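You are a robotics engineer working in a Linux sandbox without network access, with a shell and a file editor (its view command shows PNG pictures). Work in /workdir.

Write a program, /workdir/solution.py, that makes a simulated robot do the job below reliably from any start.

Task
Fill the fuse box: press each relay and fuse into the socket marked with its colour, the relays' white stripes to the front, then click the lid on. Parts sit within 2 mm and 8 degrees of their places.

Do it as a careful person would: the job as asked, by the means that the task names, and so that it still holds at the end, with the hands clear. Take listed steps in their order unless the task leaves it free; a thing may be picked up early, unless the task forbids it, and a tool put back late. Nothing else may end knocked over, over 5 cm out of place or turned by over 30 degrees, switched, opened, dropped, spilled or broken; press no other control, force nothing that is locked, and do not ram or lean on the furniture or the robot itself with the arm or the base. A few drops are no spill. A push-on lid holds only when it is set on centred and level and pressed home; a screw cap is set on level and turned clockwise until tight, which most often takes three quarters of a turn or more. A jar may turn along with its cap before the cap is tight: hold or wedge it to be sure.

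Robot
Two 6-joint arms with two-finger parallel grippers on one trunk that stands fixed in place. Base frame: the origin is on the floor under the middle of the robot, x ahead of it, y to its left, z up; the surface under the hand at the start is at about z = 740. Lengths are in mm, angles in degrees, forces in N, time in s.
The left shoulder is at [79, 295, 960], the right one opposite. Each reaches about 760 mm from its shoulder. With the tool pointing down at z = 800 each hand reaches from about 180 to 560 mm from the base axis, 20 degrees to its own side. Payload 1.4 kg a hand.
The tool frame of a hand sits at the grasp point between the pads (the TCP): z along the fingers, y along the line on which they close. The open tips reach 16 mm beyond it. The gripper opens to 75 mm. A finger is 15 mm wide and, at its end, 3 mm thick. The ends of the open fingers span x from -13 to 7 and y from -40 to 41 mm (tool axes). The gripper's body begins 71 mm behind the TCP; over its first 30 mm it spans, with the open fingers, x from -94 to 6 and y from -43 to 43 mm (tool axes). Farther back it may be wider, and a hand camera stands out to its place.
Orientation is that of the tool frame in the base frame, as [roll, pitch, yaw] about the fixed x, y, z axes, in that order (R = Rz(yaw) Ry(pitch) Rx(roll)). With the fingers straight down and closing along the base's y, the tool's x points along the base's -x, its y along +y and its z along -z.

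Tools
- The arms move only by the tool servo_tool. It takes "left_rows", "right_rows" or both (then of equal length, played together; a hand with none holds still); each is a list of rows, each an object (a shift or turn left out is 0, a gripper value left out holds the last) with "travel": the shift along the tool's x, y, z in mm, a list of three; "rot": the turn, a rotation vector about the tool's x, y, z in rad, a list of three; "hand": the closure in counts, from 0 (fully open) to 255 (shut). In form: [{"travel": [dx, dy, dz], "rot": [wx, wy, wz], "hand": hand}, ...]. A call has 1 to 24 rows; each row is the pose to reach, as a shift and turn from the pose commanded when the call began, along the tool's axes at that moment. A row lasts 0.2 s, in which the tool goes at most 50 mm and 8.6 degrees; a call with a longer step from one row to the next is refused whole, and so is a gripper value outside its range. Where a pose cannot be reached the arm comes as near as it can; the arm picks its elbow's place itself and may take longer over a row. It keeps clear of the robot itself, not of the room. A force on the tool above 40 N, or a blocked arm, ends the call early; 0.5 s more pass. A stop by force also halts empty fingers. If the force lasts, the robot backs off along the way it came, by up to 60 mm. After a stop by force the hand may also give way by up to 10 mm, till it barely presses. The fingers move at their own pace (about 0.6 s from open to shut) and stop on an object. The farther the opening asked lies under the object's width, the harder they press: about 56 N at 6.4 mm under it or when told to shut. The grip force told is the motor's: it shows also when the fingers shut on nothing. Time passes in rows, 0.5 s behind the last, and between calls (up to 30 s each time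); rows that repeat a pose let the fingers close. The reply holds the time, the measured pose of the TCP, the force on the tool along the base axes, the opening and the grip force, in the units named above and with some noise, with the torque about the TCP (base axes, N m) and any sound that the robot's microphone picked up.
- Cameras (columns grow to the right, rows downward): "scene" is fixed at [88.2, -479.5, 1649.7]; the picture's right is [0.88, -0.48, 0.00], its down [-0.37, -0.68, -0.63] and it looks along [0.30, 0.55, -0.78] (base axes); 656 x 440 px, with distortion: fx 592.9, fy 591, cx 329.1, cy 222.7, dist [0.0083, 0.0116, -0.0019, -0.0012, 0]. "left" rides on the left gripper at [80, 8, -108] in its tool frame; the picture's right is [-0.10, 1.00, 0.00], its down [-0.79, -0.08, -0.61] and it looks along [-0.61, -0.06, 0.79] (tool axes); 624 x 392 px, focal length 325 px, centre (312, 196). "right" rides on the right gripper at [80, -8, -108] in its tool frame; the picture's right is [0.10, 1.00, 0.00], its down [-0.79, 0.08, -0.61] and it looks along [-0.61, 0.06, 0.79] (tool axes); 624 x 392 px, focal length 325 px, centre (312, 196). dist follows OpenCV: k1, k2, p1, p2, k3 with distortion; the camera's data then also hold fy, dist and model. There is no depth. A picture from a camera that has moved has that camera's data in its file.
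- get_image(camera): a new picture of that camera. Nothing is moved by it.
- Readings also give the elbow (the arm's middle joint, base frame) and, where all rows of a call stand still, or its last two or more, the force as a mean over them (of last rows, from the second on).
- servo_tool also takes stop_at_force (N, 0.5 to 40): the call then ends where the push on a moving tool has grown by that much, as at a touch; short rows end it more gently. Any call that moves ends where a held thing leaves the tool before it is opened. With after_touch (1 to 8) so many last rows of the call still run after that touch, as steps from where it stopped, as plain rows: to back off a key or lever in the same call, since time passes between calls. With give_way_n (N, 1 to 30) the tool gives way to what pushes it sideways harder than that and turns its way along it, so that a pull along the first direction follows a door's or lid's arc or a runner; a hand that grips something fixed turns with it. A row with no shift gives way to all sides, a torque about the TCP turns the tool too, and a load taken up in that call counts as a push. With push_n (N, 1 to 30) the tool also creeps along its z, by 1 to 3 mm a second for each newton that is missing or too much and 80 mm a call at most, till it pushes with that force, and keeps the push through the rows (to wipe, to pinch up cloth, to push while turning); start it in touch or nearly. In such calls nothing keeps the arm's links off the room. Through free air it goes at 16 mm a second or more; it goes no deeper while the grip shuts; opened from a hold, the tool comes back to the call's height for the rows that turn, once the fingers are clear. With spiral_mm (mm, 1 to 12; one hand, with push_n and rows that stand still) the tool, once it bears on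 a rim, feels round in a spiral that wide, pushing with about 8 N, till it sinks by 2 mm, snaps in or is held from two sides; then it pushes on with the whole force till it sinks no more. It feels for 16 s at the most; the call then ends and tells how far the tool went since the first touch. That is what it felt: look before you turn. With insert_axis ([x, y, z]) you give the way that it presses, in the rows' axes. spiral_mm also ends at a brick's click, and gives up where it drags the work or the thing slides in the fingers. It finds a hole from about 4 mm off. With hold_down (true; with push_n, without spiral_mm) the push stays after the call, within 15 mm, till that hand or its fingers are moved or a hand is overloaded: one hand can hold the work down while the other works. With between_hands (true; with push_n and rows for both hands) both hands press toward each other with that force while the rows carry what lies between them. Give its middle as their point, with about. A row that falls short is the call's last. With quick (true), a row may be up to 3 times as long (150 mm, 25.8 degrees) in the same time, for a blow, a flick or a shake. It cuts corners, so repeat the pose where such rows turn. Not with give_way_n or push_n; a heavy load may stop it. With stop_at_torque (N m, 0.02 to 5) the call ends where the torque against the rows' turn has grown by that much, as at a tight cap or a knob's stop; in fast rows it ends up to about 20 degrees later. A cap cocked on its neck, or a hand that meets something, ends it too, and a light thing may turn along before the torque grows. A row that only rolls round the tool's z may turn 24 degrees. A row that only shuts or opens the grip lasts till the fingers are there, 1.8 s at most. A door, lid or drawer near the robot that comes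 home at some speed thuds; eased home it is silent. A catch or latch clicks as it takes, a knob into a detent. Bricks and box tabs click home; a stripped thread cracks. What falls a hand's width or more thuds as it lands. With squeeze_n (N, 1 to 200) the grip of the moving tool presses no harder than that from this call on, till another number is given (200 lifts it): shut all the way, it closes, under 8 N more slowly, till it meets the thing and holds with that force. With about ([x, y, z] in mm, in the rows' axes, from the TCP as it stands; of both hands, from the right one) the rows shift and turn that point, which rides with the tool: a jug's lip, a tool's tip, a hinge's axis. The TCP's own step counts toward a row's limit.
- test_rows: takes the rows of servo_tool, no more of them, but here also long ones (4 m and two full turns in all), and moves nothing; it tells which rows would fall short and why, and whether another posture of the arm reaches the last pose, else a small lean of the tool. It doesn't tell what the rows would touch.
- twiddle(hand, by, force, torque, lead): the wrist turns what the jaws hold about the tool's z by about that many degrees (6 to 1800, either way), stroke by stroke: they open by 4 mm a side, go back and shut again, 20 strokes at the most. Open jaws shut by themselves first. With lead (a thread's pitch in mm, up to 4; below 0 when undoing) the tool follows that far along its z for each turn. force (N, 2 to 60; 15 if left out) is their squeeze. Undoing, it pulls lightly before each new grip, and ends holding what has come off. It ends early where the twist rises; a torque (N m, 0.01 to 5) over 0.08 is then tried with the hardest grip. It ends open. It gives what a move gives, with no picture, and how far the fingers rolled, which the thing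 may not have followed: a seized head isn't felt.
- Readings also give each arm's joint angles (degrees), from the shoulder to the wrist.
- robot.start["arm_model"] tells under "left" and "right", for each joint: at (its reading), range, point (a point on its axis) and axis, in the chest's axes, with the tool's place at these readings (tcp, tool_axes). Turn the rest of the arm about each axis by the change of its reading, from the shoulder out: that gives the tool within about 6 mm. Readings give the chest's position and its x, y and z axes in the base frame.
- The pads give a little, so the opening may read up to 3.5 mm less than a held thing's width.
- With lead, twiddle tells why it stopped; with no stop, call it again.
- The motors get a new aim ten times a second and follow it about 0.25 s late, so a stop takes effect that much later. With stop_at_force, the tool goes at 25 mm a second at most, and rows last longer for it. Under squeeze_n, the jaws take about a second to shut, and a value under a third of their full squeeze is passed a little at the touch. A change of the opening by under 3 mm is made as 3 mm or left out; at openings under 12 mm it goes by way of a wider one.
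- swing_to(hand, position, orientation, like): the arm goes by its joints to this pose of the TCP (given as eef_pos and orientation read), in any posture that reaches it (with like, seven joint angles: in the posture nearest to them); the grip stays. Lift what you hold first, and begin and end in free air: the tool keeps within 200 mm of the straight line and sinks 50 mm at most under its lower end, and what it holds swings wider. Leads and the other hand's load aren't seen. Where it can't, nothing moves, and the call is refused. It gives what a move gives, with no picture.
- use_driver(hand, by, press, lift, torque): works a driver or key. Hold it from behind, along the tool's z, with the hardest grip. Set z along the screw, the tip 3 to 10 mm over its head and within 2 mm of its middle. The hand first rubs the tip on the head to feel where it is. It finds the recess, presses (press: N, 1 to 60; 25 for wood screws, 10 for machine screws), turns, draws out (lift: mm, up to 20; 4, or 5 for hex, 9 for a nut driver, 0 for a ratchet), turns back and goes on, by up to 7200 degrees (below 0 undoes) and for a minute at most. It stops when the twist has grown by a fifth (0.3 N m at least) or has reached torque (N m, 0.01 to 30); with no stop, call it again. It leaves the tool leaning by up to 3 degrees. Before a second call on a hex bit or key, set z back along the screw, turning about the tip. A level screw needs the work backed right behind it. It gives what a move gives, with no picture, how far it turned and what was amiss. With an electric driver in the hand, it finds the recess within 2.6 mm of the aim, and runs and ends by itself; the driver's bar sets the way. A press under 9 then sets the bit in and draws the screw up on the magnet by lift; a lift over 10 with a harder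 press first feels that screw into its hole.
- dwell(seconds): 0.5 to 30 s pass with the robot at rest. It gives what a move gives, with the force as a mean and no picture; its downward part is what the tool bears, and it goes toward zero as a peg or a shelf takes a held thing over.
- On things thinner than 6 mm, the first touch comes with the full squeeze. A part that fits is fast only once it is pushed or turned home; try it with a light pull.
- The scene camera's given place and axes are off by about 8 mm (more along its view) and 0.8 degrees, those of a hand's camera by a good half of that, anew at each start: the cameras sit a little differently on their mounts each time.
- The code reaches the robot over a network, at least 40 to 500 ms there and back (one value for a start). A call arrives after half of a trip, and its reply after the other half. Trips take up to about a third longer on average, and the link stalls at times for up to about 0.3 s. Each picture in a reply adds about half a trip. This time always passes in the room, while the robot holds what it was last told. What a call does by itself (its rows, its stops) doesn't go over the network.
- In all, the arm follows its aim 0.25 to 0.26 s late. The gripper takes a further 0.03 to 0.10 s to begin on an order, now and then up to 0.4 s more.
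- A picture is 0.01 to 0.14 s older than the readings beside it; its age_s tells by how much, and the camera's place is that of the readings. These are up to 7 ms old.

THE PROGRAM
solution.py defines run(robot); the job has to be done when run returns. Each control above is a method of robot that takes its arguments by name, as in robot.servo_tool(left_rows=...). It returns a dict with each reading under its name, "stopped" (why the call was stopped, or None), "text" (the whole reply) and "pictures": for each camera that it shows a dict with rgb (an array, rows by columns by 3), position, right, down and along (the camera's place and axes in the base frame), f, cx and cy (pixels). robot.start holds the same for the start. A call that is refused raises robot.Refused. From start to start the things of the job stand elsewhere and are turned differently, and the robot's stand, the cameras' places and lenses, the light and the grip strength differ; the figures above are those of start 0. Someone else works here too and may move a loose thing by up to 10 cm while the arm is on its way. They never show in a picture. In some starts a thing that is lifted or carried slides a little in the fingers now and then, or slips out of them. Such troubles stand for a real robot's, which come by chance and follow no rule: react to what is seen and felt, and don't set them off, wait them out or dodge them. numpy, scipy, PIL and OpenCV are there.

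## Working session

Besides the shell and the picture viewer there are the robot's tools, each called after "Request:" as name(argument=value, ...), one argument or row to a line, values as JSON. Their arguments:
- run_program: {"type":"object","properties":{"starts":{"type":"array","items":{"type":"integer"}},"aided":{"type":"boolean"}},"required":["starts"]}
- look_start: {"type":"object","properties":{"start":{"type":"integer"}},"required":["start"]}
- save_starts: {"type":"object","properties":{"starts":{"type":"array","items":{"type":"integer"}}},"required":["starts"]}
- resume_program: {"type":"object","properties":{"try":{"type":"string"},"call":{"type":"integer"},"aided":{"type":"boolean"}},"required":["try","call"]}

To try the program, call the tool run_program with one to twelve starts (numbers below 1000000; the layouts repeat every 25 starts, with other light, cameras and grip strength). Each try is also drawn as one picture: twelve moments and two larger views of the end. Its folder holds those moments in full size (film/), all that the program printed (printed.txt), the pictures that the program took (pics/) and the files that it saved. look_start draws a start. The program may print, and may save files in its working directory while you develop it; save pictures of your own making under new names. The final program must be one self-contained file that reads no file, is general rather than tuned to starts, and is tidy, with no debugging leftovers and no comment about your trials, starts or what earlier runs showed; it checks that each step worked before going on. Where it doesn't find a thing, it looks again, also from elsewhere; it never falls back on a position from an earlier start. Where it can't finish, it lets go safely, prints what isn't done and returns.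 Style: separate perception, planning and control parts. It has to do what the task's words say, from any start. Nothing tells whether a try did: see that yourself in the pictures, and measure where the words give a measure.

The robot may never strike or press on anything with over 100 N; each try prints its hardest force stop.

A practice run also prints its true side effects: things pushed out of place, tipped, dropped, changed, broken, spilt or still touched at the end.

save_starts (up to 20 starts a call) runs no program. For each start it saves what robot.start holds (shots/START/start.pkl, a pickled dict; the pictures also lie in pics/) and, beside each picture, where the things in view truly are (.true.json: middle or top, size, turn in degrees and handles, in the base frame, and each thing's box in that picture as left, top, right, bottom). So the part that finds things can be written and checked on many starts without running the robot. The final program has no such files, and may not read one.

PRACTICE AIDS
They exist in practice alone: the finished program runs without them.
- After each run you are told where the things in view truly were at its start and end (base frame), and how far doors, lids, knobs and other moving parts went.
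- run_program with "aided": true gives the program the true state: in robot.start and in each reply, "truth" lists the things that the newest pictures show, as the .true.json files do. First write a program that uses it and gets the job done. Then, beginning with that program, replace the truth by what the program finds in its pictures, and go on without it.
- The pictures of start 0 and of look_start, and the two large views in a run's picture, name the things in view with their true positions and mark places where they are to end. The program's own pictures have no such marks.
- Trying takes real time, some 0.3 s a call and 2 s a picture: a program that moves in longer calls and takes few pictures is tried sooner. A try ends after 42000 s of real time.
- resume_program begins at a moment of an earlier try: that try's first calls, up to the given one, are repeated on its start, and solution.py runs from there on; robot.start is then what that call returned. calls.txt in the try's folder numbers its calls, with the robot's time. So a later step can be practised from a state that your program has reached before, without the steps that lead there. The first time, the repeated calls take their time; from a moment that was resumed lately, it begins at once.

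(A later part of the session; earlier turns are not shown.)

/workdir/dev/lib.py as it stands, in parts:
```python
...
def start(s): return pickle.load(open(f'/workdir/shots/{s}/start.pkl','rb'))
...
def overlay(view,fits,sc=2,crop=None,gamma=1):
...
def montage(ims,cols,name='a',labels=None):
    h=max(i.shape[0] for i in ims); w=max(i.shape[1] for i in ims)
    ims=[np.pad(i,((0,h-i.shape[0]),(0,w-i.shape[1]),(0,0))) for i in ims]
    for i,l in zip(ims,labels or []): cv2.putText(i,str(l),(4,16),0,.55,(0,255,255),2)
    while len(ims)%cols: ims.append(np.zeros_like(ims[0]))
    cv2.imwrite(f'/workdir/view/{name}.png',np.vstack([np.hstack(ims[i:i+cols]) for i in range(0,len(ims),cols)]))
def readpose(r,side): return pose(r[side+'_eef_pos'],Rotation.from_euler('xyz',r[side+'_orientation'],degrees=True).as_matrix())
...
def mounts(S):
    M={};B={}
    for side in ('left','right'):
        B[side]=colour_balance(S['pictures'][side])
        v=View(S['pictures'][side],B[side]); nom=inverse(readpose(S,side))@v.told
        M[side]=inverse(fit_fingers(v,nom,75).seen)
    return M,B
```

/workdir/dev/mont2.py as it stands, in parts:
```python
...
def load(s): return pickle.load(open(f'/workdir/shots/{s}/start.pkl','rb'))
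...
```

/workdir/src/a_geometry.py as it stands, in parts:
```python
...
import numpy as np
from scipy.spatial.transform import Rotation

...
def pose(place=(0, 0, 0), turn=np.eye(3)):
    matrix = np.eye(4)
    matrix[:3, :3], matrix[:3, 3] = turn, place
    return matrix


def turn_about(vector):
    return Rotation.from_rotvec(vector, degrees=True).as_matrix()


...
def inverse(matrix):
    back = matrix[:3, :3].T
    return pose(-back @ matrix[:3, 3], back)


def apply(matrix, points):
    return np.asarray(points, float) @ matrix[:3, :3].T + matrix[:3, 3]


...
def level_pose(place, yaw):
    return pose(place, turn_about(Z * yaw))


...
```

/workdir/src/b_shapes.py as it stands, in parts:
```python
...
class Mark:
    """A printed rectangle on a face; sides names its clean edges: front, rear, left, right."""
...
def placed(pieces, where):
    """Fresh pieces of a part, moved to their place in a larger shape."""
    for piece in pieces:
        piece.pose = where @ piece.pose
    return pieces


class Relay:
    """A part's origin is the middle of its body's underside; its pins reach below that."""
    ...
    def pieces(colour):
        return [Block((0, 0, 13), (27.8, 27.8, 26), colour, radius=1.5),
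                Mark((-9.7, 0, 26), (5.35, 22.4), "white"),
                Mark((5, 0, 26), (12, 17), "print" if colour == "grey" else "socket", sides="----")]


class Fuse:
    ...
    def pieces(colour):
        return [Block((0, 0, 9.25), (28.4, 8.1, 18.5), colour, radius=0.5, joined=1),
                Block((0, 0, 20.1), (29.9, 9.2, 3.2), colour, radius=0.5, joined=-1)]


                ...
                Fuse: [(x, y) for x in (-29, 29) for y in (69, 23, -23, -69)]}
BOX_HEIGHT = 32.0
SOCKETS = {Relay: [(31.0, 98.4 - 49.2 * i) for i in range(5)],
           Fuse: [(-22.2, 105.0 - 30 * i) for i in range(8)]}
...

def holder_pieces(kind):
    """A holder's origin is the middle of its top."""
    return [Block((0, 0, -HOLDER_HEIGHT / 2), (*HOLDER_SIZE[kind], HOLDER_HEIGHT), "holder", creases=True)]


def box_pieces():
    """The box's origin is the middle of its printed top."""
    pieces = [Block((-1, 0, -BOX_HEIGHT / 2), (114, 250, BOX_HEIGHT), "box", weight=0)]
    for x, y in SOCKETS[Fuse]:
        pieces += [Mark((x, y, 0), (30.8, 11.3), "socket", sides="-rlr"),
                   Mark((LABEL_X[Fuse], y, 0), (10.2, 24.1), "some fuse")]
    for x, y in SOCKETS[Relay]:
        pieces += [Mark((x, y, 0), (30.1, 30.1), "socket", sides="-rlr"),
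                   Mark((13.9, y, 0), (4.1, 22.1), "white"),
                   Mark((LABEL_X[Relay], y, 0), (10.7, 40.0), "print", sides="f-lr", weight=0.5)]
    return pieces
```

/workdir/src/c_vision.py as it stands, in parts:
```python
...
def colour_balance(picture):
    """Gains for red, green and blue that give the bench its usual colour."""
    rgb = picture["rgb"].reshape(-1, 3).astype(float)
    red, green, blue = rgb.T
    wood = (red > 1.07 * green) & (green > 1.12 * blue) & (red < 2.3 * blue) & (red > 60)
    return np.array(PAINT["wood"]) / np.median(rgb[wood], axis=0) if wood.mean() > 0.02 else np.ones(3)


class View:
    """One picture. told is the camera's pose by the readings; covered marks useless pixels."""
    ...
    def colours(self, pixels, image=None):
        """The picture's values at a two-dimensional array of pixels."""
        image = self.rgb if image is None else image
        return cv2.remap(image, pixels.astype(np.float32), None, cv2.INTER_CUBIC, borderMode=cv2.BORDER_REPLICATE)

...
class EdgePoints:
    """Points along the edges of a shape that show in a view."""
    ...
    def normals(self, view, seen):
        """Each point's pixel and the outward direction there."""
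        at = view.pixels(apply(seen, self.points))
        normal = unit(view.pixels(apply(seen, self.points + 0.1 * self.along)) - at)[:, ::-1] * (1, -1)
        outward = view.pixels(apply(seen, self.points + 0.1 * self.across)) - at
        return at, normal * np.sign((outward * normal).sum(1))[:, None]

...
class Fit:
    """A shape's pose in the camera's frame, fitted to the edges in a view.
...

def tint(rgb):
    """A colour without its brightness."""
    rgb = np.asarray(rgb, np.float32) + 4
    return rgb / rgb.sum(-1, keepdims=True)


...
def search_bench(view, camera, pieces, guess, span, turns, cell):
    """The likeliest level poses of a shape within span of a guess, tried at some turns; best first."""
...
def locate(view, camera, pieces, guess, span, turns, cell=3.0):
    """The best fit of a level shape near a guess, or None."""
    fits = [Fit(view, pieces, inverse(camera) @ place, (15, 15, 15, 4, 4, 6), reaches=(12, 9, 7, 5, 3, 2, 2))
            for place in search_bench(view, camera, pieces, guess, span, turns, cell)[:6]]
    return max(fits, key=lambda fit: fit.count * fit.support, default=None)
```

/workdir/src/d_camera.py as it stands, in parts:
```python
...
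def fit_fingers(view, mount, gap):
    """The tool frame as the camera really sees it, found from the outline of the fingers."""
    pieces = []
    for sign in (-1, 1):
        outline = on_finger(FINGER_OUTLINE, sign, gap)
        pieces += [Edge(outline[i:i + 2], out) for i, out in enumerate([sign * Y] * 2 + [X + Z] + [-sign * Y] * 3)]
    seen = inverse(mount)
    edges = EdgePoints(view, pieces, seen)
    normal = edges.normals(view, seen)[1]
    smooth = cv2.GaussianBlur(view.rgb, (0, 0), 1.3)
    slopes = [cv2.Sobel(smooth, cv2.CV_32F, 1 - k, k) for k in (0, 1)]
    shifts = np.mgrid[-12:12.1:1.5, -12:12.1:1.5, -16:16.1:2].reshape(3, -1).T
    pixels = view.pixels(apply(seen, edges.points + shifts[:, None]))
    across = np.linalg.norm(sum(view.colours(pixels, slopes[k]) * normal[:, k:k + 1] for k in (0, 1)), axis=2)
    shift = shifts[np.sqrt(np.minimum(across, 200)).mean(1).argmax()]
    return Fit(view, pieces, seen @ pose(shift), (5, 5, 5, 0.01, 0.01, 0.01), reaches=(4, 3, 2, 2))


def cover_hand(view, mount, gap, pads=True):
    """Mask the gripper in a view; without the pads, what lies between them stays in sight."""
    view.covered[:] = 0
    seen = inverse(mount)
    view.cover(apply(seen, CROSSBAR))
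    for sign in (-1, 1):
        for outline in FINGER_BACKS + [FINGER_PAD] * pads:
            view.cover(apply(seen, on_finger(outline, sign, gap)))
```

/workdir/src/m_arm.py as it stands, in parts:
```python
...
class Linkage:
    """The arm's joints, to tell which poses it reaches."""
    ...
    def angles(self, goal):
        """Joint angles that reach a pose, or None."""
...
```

```bash
cd /workdir; cat > dev/t15.py <<'E'
exec(open('/workdir/dev/lib.py').read())
run=sys.argv[1]; side=sys.argv[2]; S=start(int(run.split('start')[1])%25); K=Linkage(S,side)
L=pickle.load(open(f'runs/{run}/log.pkl','rb'))
cmd=readpose(L[0]['last'],side); pq=K.angles(cmd); pr=pq
for e in L:
    if e['name']!='servo_tool' or side+'_rows' not in e['kw']: continue
    row=e['kw'][side+'_rows'][-1]; cmd=cmd@pose(row['travel'],turn_about(np.degrees(row['rot'])))
    rd=readpose(e['r'],side)
    if e['r']['stopped']: cmd=rd
    qc,qr=K.angles(cmd),K.angles(rd)
    if qc is None or qr is None: break
    print('%3d'%e['n'],'dcmd',np.array2string(qc-pq,formatter={'float_kind':'{:6.2f}'.format}),'read-cmd',np.array2string(qr-qc,formatter={'float_kind':'{:5.2f}'.format}),'mm',(rd[:3,3]-cmd[:3,3]).round(1),'F',e['r'][side+'_ft_force'])
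    pq,pr=qc,qr
E
python dev/t15.py 008_start0 left; cat runs/008_start0/calls.txt | sed -n 30,42p; grep -il click runs/008_start0/*.txt; python - <<'E'
import pickle
L=pickle.load(open('/workdir/runs/008_start0/log.pkl','rb'))
for e in L:
    if e['name']=='servo_tool':
        x=[l for l in e['r']['text'].split('\n') if not l.startswith(('left_','right_','chest','time_s','left joints'))]
        if x: print(e['n'],x,[k for k in e['r'] if not k.startswith(('left_','right_','chest'))])
E
```

```text
  1 dcmd [ -2.66  17.90 -14.91  -2.52  -0.21  -2.46] read-cmd [ 0.04 -0.08  0.19 -0.29  0.13  0.14] mm [ 0.4  0.  -0.5] F [-3.9, 0.5, -0.7]
  3 dcmd [-14.82  -1.65   2.39  -3.31  -0.21 -14.91] read-cmd [-0.08 -0.08  0.16  0.08  0.21 -0.09] mm [-1.1  1.1 -0.1] F [3.8, 1.4, 1.4]
  5 dcmd [ -5.10  -4.58  25.06 -41.08   4.43  16.08] read-cmd [-0.03 -0.09  0.34 -0.17 -0.25 -0.21] mm [-1.2 -0.6 -0.9] F [2.7, -0.4, -0.3]
  7 dcmd [ -0.20   3.93   3.54  -7.41   1.36   0.06] read-cmd [ 0.13 -0.16 -0.27  0.80 -0.36 -0.02] mm [-0.8 -2.1  1.5] F [-0.4, 0.6, 1.6]
  9 dcmd [ -0.08   4.56   2.88  -7.71   0.17  -0.23] read-cmd [ 0.04 -0.06 -0.12  0.43 -0.43  0.21] mm [-0.4 -1.8  0.5] F [-0.5, -1.4, 1.4]
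 11 dcmd [  0.00   0.00   0.00   0.00   0.00   0.00] read-cmd [ 0.08 -0.24  0.42 -0.33 -0.37  0.12] mm [-0.5 -1.9  0.1] F [3.6, 0.0, 3.1]
 12 dcmd [  0.02  -3.49  -1.67   5.17   0.01   0.02] read-cmd [ 0.03  0.13  0.35 -0.64 -0.39  0.08] mm [ 0.2 -1.4 -1.8] F [0.9, 0.3, -3.0]
 14 dcmd [ 25.76  20.21 -42.63  22.63   0.26   1.41] read-cmd [-0.04 -0.22  0.28  0.17  0.18  0.18] mm [-1.5  1.2  0.3] F [-5.6, 0.2, 0.3]
 16 dcmd [ -0.01   1.76   1.72  -3.94  -0.93   0.34] read-cmd [ 0.07  0.12 -0.36  0.65  0.29 -0.10] mm [-0.9  0.6  0.2] F [-4.7, 0.7, 1.3]
 18 dcmd [ -0.12   0.31   0.52  -0.86  -0.50   0.23] read-cmd [ 0.14  0.08 -0.56  0.75  0.55 -0.29] mm [-0.1  0.6  1.5] F [-0.6, 0.3, 1.1]
 20 dcmd [ -0.07  -0.16   0.58  -0.41  -0.06   0.13] read-cmd [ 0.15  0.09  0.20  0.25  0.48 -0.09] mm [-2.3  0.7 -2. ] F [4.7, -1.7, -1.0]
 22 dcmd [ -0.07  -0.01  -0.20  -0.28  -0.12  -0.15] read-cmd [ 0.01  0.14 -0.11  0.37  0.13 -0.00] mm [-1.1  0.6 -1. ] F [3.6, -1.8, -0.5]
 24 dcmd [  0.09   0.25   0.48  -0.55   0.42  -0.30] read-cmd [ 0.00  0.07 -0.39  0.56 -0.20  0.28] mm [-0.5 -0.7  0.8] F [-7.1, 1.4, -0.7]
 26 dcmd [  0.08   0.27   0.52  -0.48   0.42  -0.11] read-cmd [-0.01 -0.36  0.18  0.10 -0.27  0.45] mm [-0.7 -0.9  2.1] F [3.2, -0.9, 4.3]
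 28 dcmd [  0.03   0.62  -0.36   0.03   0.07  -0.06] read-cmd [-0.04 -0.33 -0.05  0.02 -0.29 -0.04] mm [ 0.9 -0.7  3.1] F [-5.2, 1.7, 3.8]
 30 dcmd [  0.02   0.28   0.27  -0.20  -0.00   0.34] read-cmd [ 0.06 -0.59 -0.09 -0.04 -0.26 -0.09] mm [ 1.8 -1.8  5.5] F [-1.1, 0.9, 6.2]
 32 dcmd [  0.01   0.41   0.31  -0.27  -0.10   0.25] read-cmd [ 0.18 -0.69 -0.19 -0.25 -0.01 -0.21] mm [ 3.4 -2.5  7.1] F [1.1, 0.7, 9.4]
 34 dcmd [  0.15   0.69   0.78  -2.58   0.49   0.06] read-cmd [ 0.14 -1.11 -0.63  1.75  0.06 -0.17] mm [-0.7 -0.8 11. ] F [-0.6, 0.1, 18.5]
 36 dcmd [ -0.04   0.85   0.27  -1.77  -0.08  -0.00] read-cmd [ 0.09 -1.46 -0.60  2.83  0.12 -0.15] mm [-3.8  0.7 12.7] F [-8.5, 2.7, 22.2]
 38 dcmd [ -0.03   0.61   0.28  -1.71  -0.02   0.02] read-cmd [-0.00 -1.88 -0.72  4.05  0.02 -0.30] mm [-6.5  2.2 15.7] F [-11.8, 3.4, 29.3]
 40 dcmd [  0.00   0.00   0.00   0.00   0.00   0.00] read-cmd [ 0.07 -1.76 -0.52  3.14  0.13 -0.20] mm [-4.4  1.2 14.6] F [-7.0, 0.1, 27.6]
 41 dcmd [ -0.02  -4.63  -3.61   8.24  -0.01  -0.02] read-cmd [ 0.03  0.17 -0.04  0.00  0.12 -0.23] mm [-0.1  0.3 -1.2] F [0.3, -1.1, -1.9]
 43 dcmd [-44.18 -28.43  38.62  -7.71  -7.25 -19.11] read-cmd [-0.23  0.21 -0.08 -0.12 -0.07  0.01] mm [-0.1  1.5 -0.8] F [2.4, 1.7, -0.4]
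 45 dcmd [  0.25   3.57   4.71  -9.36   1.08  -0.59] read-cmd [-0.17 -0.22 -0.38  0.99 -0.29 -0.01] mm [-1.1 -0.2  2.1] F [-3.7, -0.8, 1.5]
 47 dcmd [  0.07   5.16   2.32  -7.76   0.39  -0.02] read-cmd [ 0.02 -0.43 -0.22  0.85 -0.09  0.09] mm [-0.4 -0.7  2.8] F [0.1, -0.5, 2.6]
 49 dcmd [  0.00   0.00   0.00   0.00   0.00   0.00] read-cmd [-0.14 -0.32 -0.06  0.39 -0.18 -0.04] mm [-0.4  0.3  1.9] F [-2.3, -1.4, 1.2]
 50 dcmd [  0.01  -3.64  -1.66   5.30   0.00   0.01] read-cmd [-0.07  0.26  0.31 -0.45 -0.14  0.02] mm [-0.8 -0.4 -2.5] F [-0.3, 0.3, -3.3]
 52 dcmd [ 37.82  20.34 -41.58  20.84   4.34  13.67] read-cmd [ 0.12 -0.07  0.21 -0.01 -0.14 -0.22] mm [-1.1 -1.1 -0.5] F [1.2, -0.4, 0.9]
 54 dcmd [ -3.07  12.56 -17.13  10.99  -7.33  -1.62] read-cmd [-0.01 -0.34  0.41 -0.35  0.27 -0.09] mm [0.4 0.9 1.1] F [-7.1, 0.6, 1.0]
 56 dcmd [ -0.10   5.16  -8.65   6.13  -2.20  -2.15] read-cmd [-0.01 -1.11  0.82  0.00  0.75  0.13] mm [-0.8  2.3  5.6] F [-8.7, 1.3, 7.2]
 58 dcmd [  0.20   5.42 -10.39   7.58  -0.02  -1.85] read-cmd [-0.08 -0.01 -1.43  1.09  0.53  0.39] mm [2.1 1.7 6.3] F [-10.7, 1.3, 5.8]
 60 dcmd [ -0.65   2.69  -3.40   1.52  -1.84  -0.53] read-cmd [-0.08 -1.55  0.27  0.51  0.53  0.39] mm [ 1.2  1.8 12.3] F [-7.0, 1.5, 16.1]
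30 42.1 s servo_tool
31 42.5 s get_image
32 44.5 s servo_tool
33 45.0 s get_image
34 47.1 s servo_tool
35 47.5 s get_image
36 49.7 s servo_tool
37 50.1 s get_image
38 52.3 s servo_tool
39 52.7 s get_image
40 54.5 s servo_tool
41 56.3 s servo_tool
42 56.7 s get_image
36 ['heard: snap'] ['stopped', 'text', 'time_s', "left joints allow a turn about the tool's z of", 'heard', 'truth', 'pictures']
62 ["left hand out of reach, approached as far as the arm can: row 3 (row 3: the arm can't take that pose from this posture; short by 3.0 mm and 2.0 degrees)", 'stops so far: 1, the hardest at 51 N', 'stopped in row 4 (left hand): the force on the tool passed its limit at 51 N (the readings are from after the stop); the commanded pose is now the measured one'] ['stopped', 'text', 'time_s', 'left hand out of reach, approached as far as the arm can', "left joints allow a turn about the tool's z of", 'stops so far', 'stopped in row 4 (left hand)', 'truth', 'pictures']
64 ['stops so far: 1, the hardest at 51 N'] ['stopped', 'text', 'time_s', "left joints allow a turn about the tool's z of", 'stops so far', 'truth', 'pictures']
65 ["left hand out of reach, approached as far as the arm can: row 2 (row 2: the arm can't take that pose from this posture; short by 23.0 mm and 0.0 degrees)", 'stops so far: 1, the hardest at 51 N'] ['stopped', 'text', 'time_s', 'left hand out of reach, approached as far as the arm can', "left joints allow a turn about the tool's z of", 'stops so far', 'truth', 'pictures']
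```

```bash
cd /workdir; cat > dev/t16.py <<'E'
exec(open('/workdir/dev/lib.py').read())
L=pickle.load(open(f'runs/008_start0/log.pkl','rb')); B=colour_balance(start(0)['pictures']['left'])
ims=[];lab=[]
for e in L:
    if e['name']=='get_image' and e['n'] in (13,15,17,25,33,39):
        ims.append(overlay(View(e['r']['pictures']['left'],B),[],3,(150,0,480,260),.7)); lab.append(e['n'])
montage(ims,2,labels=lab)
E
python dev/t16.py
```

```text
(no output)
```

View /workdir/view/a.png

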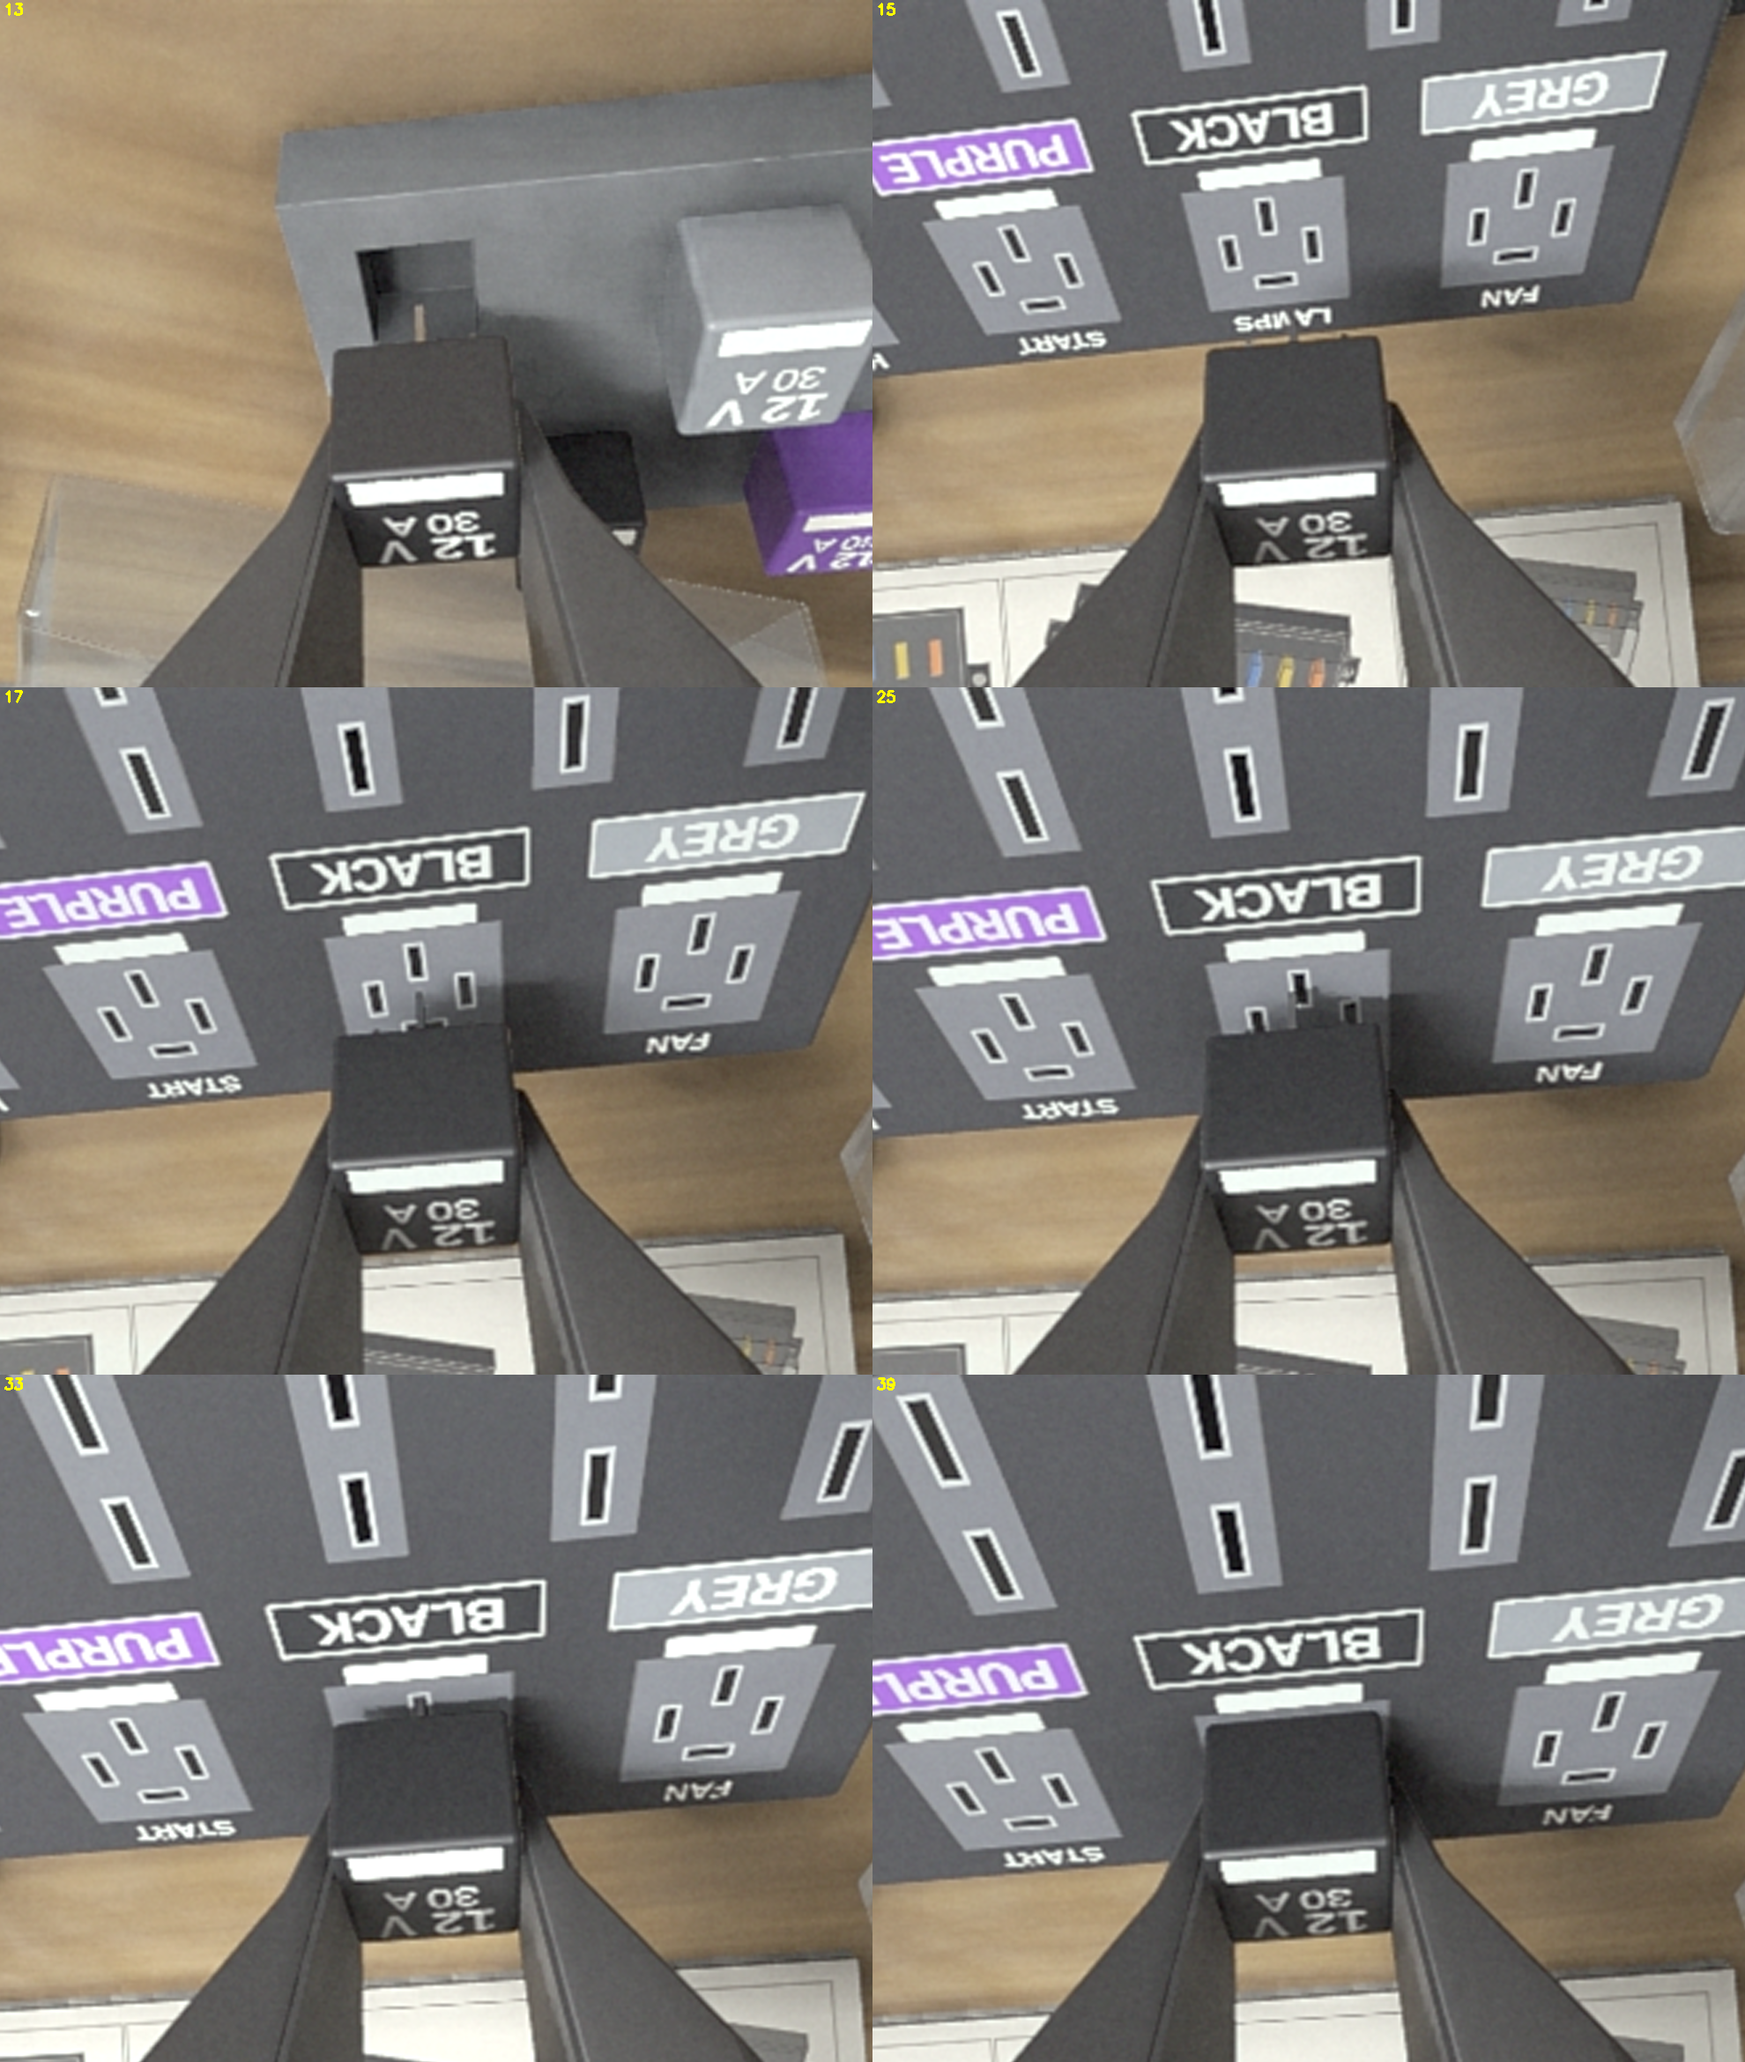

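```bash
cd /workdir; cat > dev/t16.py <<'E'
exec(open('/workdir/dev/lib.py').read())
L=pickle.load(open(f'runs/008_start0/log.pkl','rb')); M,B=mounts(start(0))
ims=[];lab=[]
for e in L:
    if e['name']=='get_image' and e['n'] in (42,53):
        v=View(e['r']['pictures']['left'],B['left']); cover_hand(v,M['left'],e['last']['left_finger_gap'])
        cam=readpose(e['last'],'left')@M['left']
        P=box_pieces()+placed(Relay.pieces('black'),pose((*SOCKETS[Relay][1],0)))
        g=level_pose((515,117,778),-1.6)
        print([p[:3,3] for p in search_bench(v,cam,P,g,25,[0],3)])
        f=locate(v,cam,P,g,25,[0]); print((cam@f.seen)[:3,3],f.support)
        r=Fit(v,Relay.pieces('black'),f.seen@pose((*SOCKETS[Relay][1],0)),(2,2,.01,.01,.01,2)); print('relay',(inverse(f.seen)@r.seen)[:3,3],r.support)
        ims.append(overlay(v,[f],2,None,.7)); lab.append(e['n'])
montage(ims,1,labels=lab)
E
python dev/t16.py
```

```text
[array([533.08, 119.5 , 778.  ])]
[528.99 116.14 777.85] 0.38037486218302097
relay [31.09 49.05  0.  ] 0.6864406779661016
[array([527.16, 122.66, 778.  ])]
[522.55 120.6  781.07] 0.9263157894736842
relay [30.55 49.98 -0.  ] 0.6956521739130435
```

View /workdir/view/a.png

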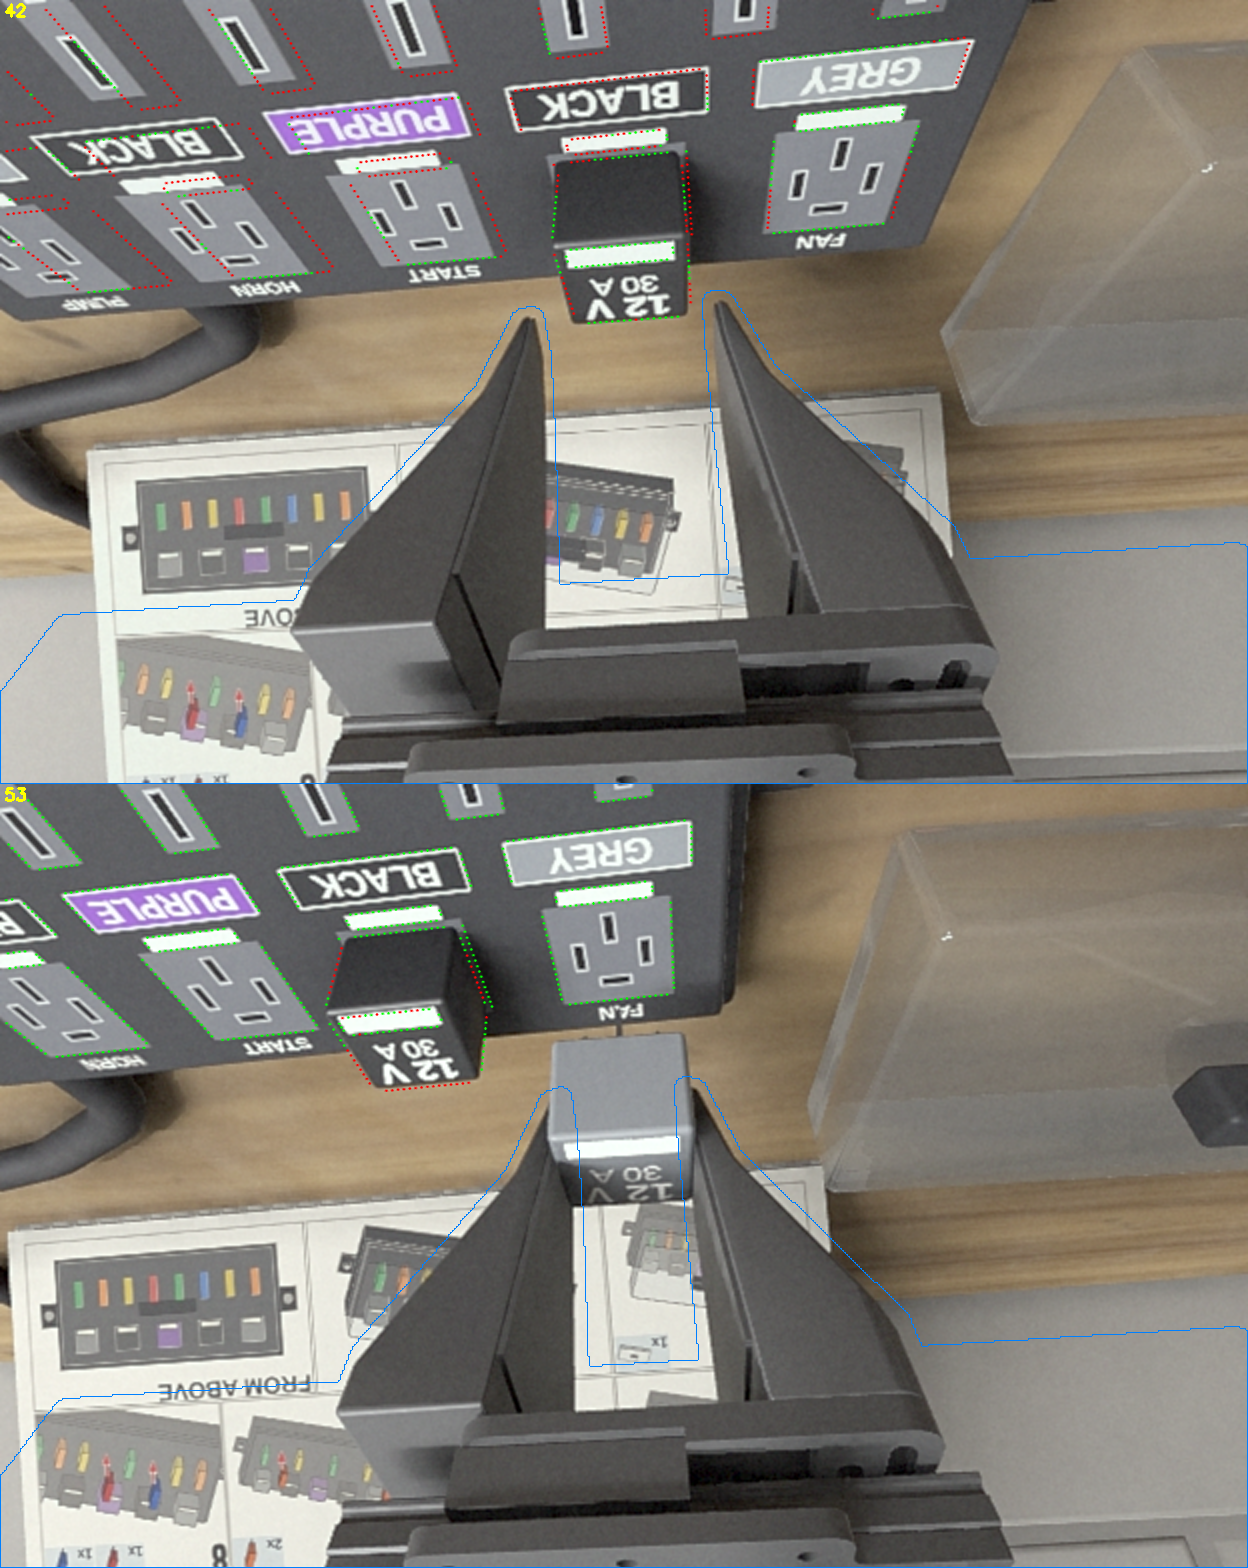

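```bash
cd /workdir; python - <<'E'
p='/workdir/src/c_vision.py'; s=open(p).read()
i=s.index('def tint(')
s=s[:i]+'''def likely_poses(view, pieces, guess, span, turns=((0, 0, 0),), count=4):
    """The poses, shifted by up to span along the shape's axes, at which most of its edges meet contrast."""
    smooth = cv2.GaussianBlur(view.rgb, (0, 0), 1.5)
    slopes = [cv2.Sobel(smooth, cv2.CV_32F, 1 - k, k, scale=1 / 8) for k in (0, 1)]
    peaks = []
    for turn in turns:
        seen = guess @ pose(turn=turn_about(turn))
        edges = EdgePoints(view, pieces, seen)
        if len(edges.points) < 6:
            continue
        some = slice(None, None, len(edges.points) // 150 + 1)
        step = max(3.5 * np.median(apply(seen, edges.points)[:, 2]) / view.focal[0], max(span) / 12)
        grid = np.stack(np.meshgrid(*(np.arange(-(s // step), s // step + 1) * step for s in span), indexing="ij"), -1)
        pixels = view.pixels(apply(seen, edges.points[some]) + (grid.reshape(-1, 1, 3) @ guess[:3, :3].T))
        normal, contrast = edges.normals(view, seen)[1][some], edges.contrast[some]
        slope = -sum(view.colours(pixels, slopes[k]) * normal[:, k:k + 1] for k in (0, 1))
        response = np.where(contrast.any(1), (slope * contrast).sum(2), np.linalg.norm(slope, axis=2))
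        scores = np.sqrt(np.clip(response, 0, 16)).mean(1).reshape(grid.shape[:3])
        for at in map(tuple, np.argwhere(scores == maximum_filter(scores, 3))):
            peaks.append((scores[at], guess @ pose(grid[at], turn_about(turn))))
    return [place for _, place in sorted(peaks, key=lambda peak: -peak[0])[:count]]


def best_of(fits):
    return max(fits, key=lambda fit: fit.count * fit.support ** 2, default=None)


def align(view, pieces, guess, span, freedom, turns=((0, 0, 0),), enough=0.88):
    """Fit a shape at a guess; where that fails, at the likeliest poses around it."""
    fit = Fit(view, pieces, guess, freedom)
    if fit.support >= enough:
        return fit
    return best_of([fit] + [Fit(view, pieces, start, freedom) for start in likely_poses(view, pieces, guess, span, turns)])


'''+s[i:]
s=s.replace('''    fits = [Fit(view, pieces, inverse(camera) @ place, (15, 15, 15, 4, 4, 6), reaches=(12, 9, 7, 5, 3, 2, 2))
            for place in search_bench(view, camera, pieces, guess, span, turns, cell)[:6]]
    return max(fits, key=lambda fit: fit.count * fit.support, default=None)
''','''    freedom = (15, 15, 15, 4, 4, 6)
    fit = best_of(Fit(view, pieces, inverse(camera) @ place, freedom, reaches=(12, 9, 7, 5, 3, 2, 2))
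                  for place in search_bench(view, camera, pieces, guess, span, turns, cell)[:6])
    return fit and align(view, pieces, fit.seen, (15, 15, 15), freedom)
''')
open(p,'w').write(s)
p='/workdir/src/a_geometry.py'; s=open(p).read()
s=s.replace('from scipy.spatial','from scipy.ndimage import maximum_filter\nfrom scipy.spatial'); open(p,'w').write(s)
p='/workdir/src/d_camera.py'; s=open(p).read()
i=s.index('    seen = inverse(mount)\n    edges'); j=s.index('def cover_hand')
s=s[:i]+'''    return align(view, pieces, inverse(mount), (14, 14, 16), (5, 5, 5, 0.01, 0.01, 0.01), enough=1.1)


'''+s[j:]
open(p,'w').write(s)
p='/workdir/src/b_shapes.py'; s=open(p).read()
i=s.index('BOX_HEIGHT = 32'); j=s.index('def holder_pieces')
s=s[:i]+'''BOX_HEIGHT = 36.0
SOCKETS = {Relay: [(31.5, 100.0 - 50 * i) for i in range(5)],
           Fuse: [(-22.55, 30.48 * (3.5 - i)) for i in range(8)]}
LABEL_X = {Relay: 4.4, Fuse: -44.7}


'''+s[j:]
s=s.replace('(114, 250, BOX_HEIGHT)','(116, 254, BOX_HEIGHT)').replace('(30.8, 11.3)','(31.3, 11.5)').replace('(10.2, 24.1)','(10.4, 24.5)').replace('(30.1, 30.1)','(30.6, 30.6)').replace('Mark((13.9, y, 0), (4.1, 22.1)','Mark((14.1, y, 0), (4.2, 22.5)').replace('(10.7, 40.0)','(10.9, 40.6)')
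open(p,'w').write(s)
E
cat > dev/t16.py <<'E'
exec(open('/workdir/dev/lib.py').read())
for s in range(25):
    t=time.time(); S=start(s); o=[]
    for side in ('left','right'):
        v=View(S['pictures'][side],colour_balance(S['pictures'][side])); f=fit_fingers(v,inverse(readpose(S,side))@v.told,75); o+=[round(f.support,2),inverse(f.seen)[:3,3].round(1)]
    print(s,*o,round(time.time()-t,2))
L=pickle.load(open(f'runs/008_start0/log.pkl','rb')); M,B=mounts(start(0))
for e in L:
    if e['name']=='get_image' and e['n'] in (42,53):
        v=View(e['r']['pictures']['left'],B['left']); cover_hand(v,M['left'],e['last']['left_finger_gap'])
        cam=readpose(e['last'],'left')@M['left']
        P=box_pieces()+placed(Relay.pieces('black'),pose((*SOCKETS[Relay][1],0)))
        g=level_pose((515,117,778),-1.6); t=time.time()
        f=locate(v,cam,P,g,25,[0]); print((cam@f.seen)[:3,3],f.support,time.time()-t)
        r=Fit(v,Relay.pieces('black'),f.seen@pose((*SOCKETS[Relay][1],0)),(2,2,.01,.01,.01,2)); print('relay',(inverse(f.seen)@r.seen)[:3,3],r.support)
E
python dev/t16.py
```

```text
0 0.93 [  80.1    7.4 -111.2] 1.0 [  81.6   -6.6 -111.3] 0.34
1 0.96 [  84.3   12.  -112.5] 0.76 [ 67.6  -5.6 -97.6] 0.29
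2 0.93 [  76.9   10.3 -111.1] 0.95 [  77.7  -10.4 -108.2] 0.29
3 0.95 [  79.6    7.1 -116.1] 0.82 [  75.7   -8.3 -101.3] 0.29
4 0.93 [  77.9   10.5 -102.9] 0.95 [  77.3   -2.3 -100.9] 0.3
5 0.91 [  84.6    2.4 -110.6] 0.74 [  81.6  -10.  -101.5] 0.29
6 0.93 [  86.3    9.7 -114.7] 0.92 [  80.6  -11.6 -104.8] 0.3
7 0.96 [  84.     0.4 -118.6] 0.98 [  70.8   -6.7 -101.1] 0.29
8 0.94 [  82.6    2.1 -110.5] 0.98 [  84.5  -11.4 -109.7] 0.29
9 0.97 [  79.5   10.2 -104.3] 0.9 [  72.9   -4.2 -101.6] 0.3
10 0.89 [  84.9    6.5 -105.6] 0.98 [  85.1  -12.8 -112.4] 0.3
11 0.92 [  83.2    5.7 -112. ] 0.97 [  77.8   -5.3 -104.8] 0.29
12 0.87 [ 80.9   7.7 -99.4] 0.99 [  74.8   -7.7 -111.1] 0.29
13 0.85 [  83.     2.  -108.8] 0.95 [  77.2   -9.4 -106.4] 0.29
14 0.84 [  80.9    7.3 -111.2] 0.97 [  80.6  -11.1 -112.8] 0.3
15 0.9 [  79.9    3.6 -107.7] 0.89 [  82.8   -8.7 -117. ] 0.29
16 0.84 [  79.2    1.6 -105.1] 0.99 [  77.7   -8.7 -100.7] 0.3
17 0.98 [  79.6    6.7 -105.9] 0.97 [  79.    -9.9 -109.5] 0.3
18 0.96 [ 69.2   7.4 -98. ] 0.91 [  80.7   -6.  -107.1] 0.3
19 0.94 [ 74.7   7.1 -98.9] 0.99 [  78.8  -10.7 -100.3] 0.29
20 0.93 [  85.5   12.9 -111.3] 0.95 [  84.9   -3.9 -116.9] 0.3
21 0.88 [  80.    11.9 -108.3] 0.97 [  80.4   -8.2 -109.2] 0.31
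22 0.79 [  84.5    8.8 -104. ] 0.73 [  77.   -11.8 -103.4] 0.31
23 0.93 [  74.7    5.8 -106.6] 0.82 [  79.5   -7.3 -107.7] 0.3
24 0.94 [  83.3    8.2 -114.1] 0.95 [  82.4   -2.8 -105.1] 0.29
[524.22 115.61 781.72] 0.9826589595375722 0.21594595909118652
relay [31.23 50.13 -0.  ] 0.9672131147540983
[523.9  118.85 778.99] 0.9759398496240601 0.20732665061950684
relay [31.32 50.17 -0.  ] 0.9122807017543859
```

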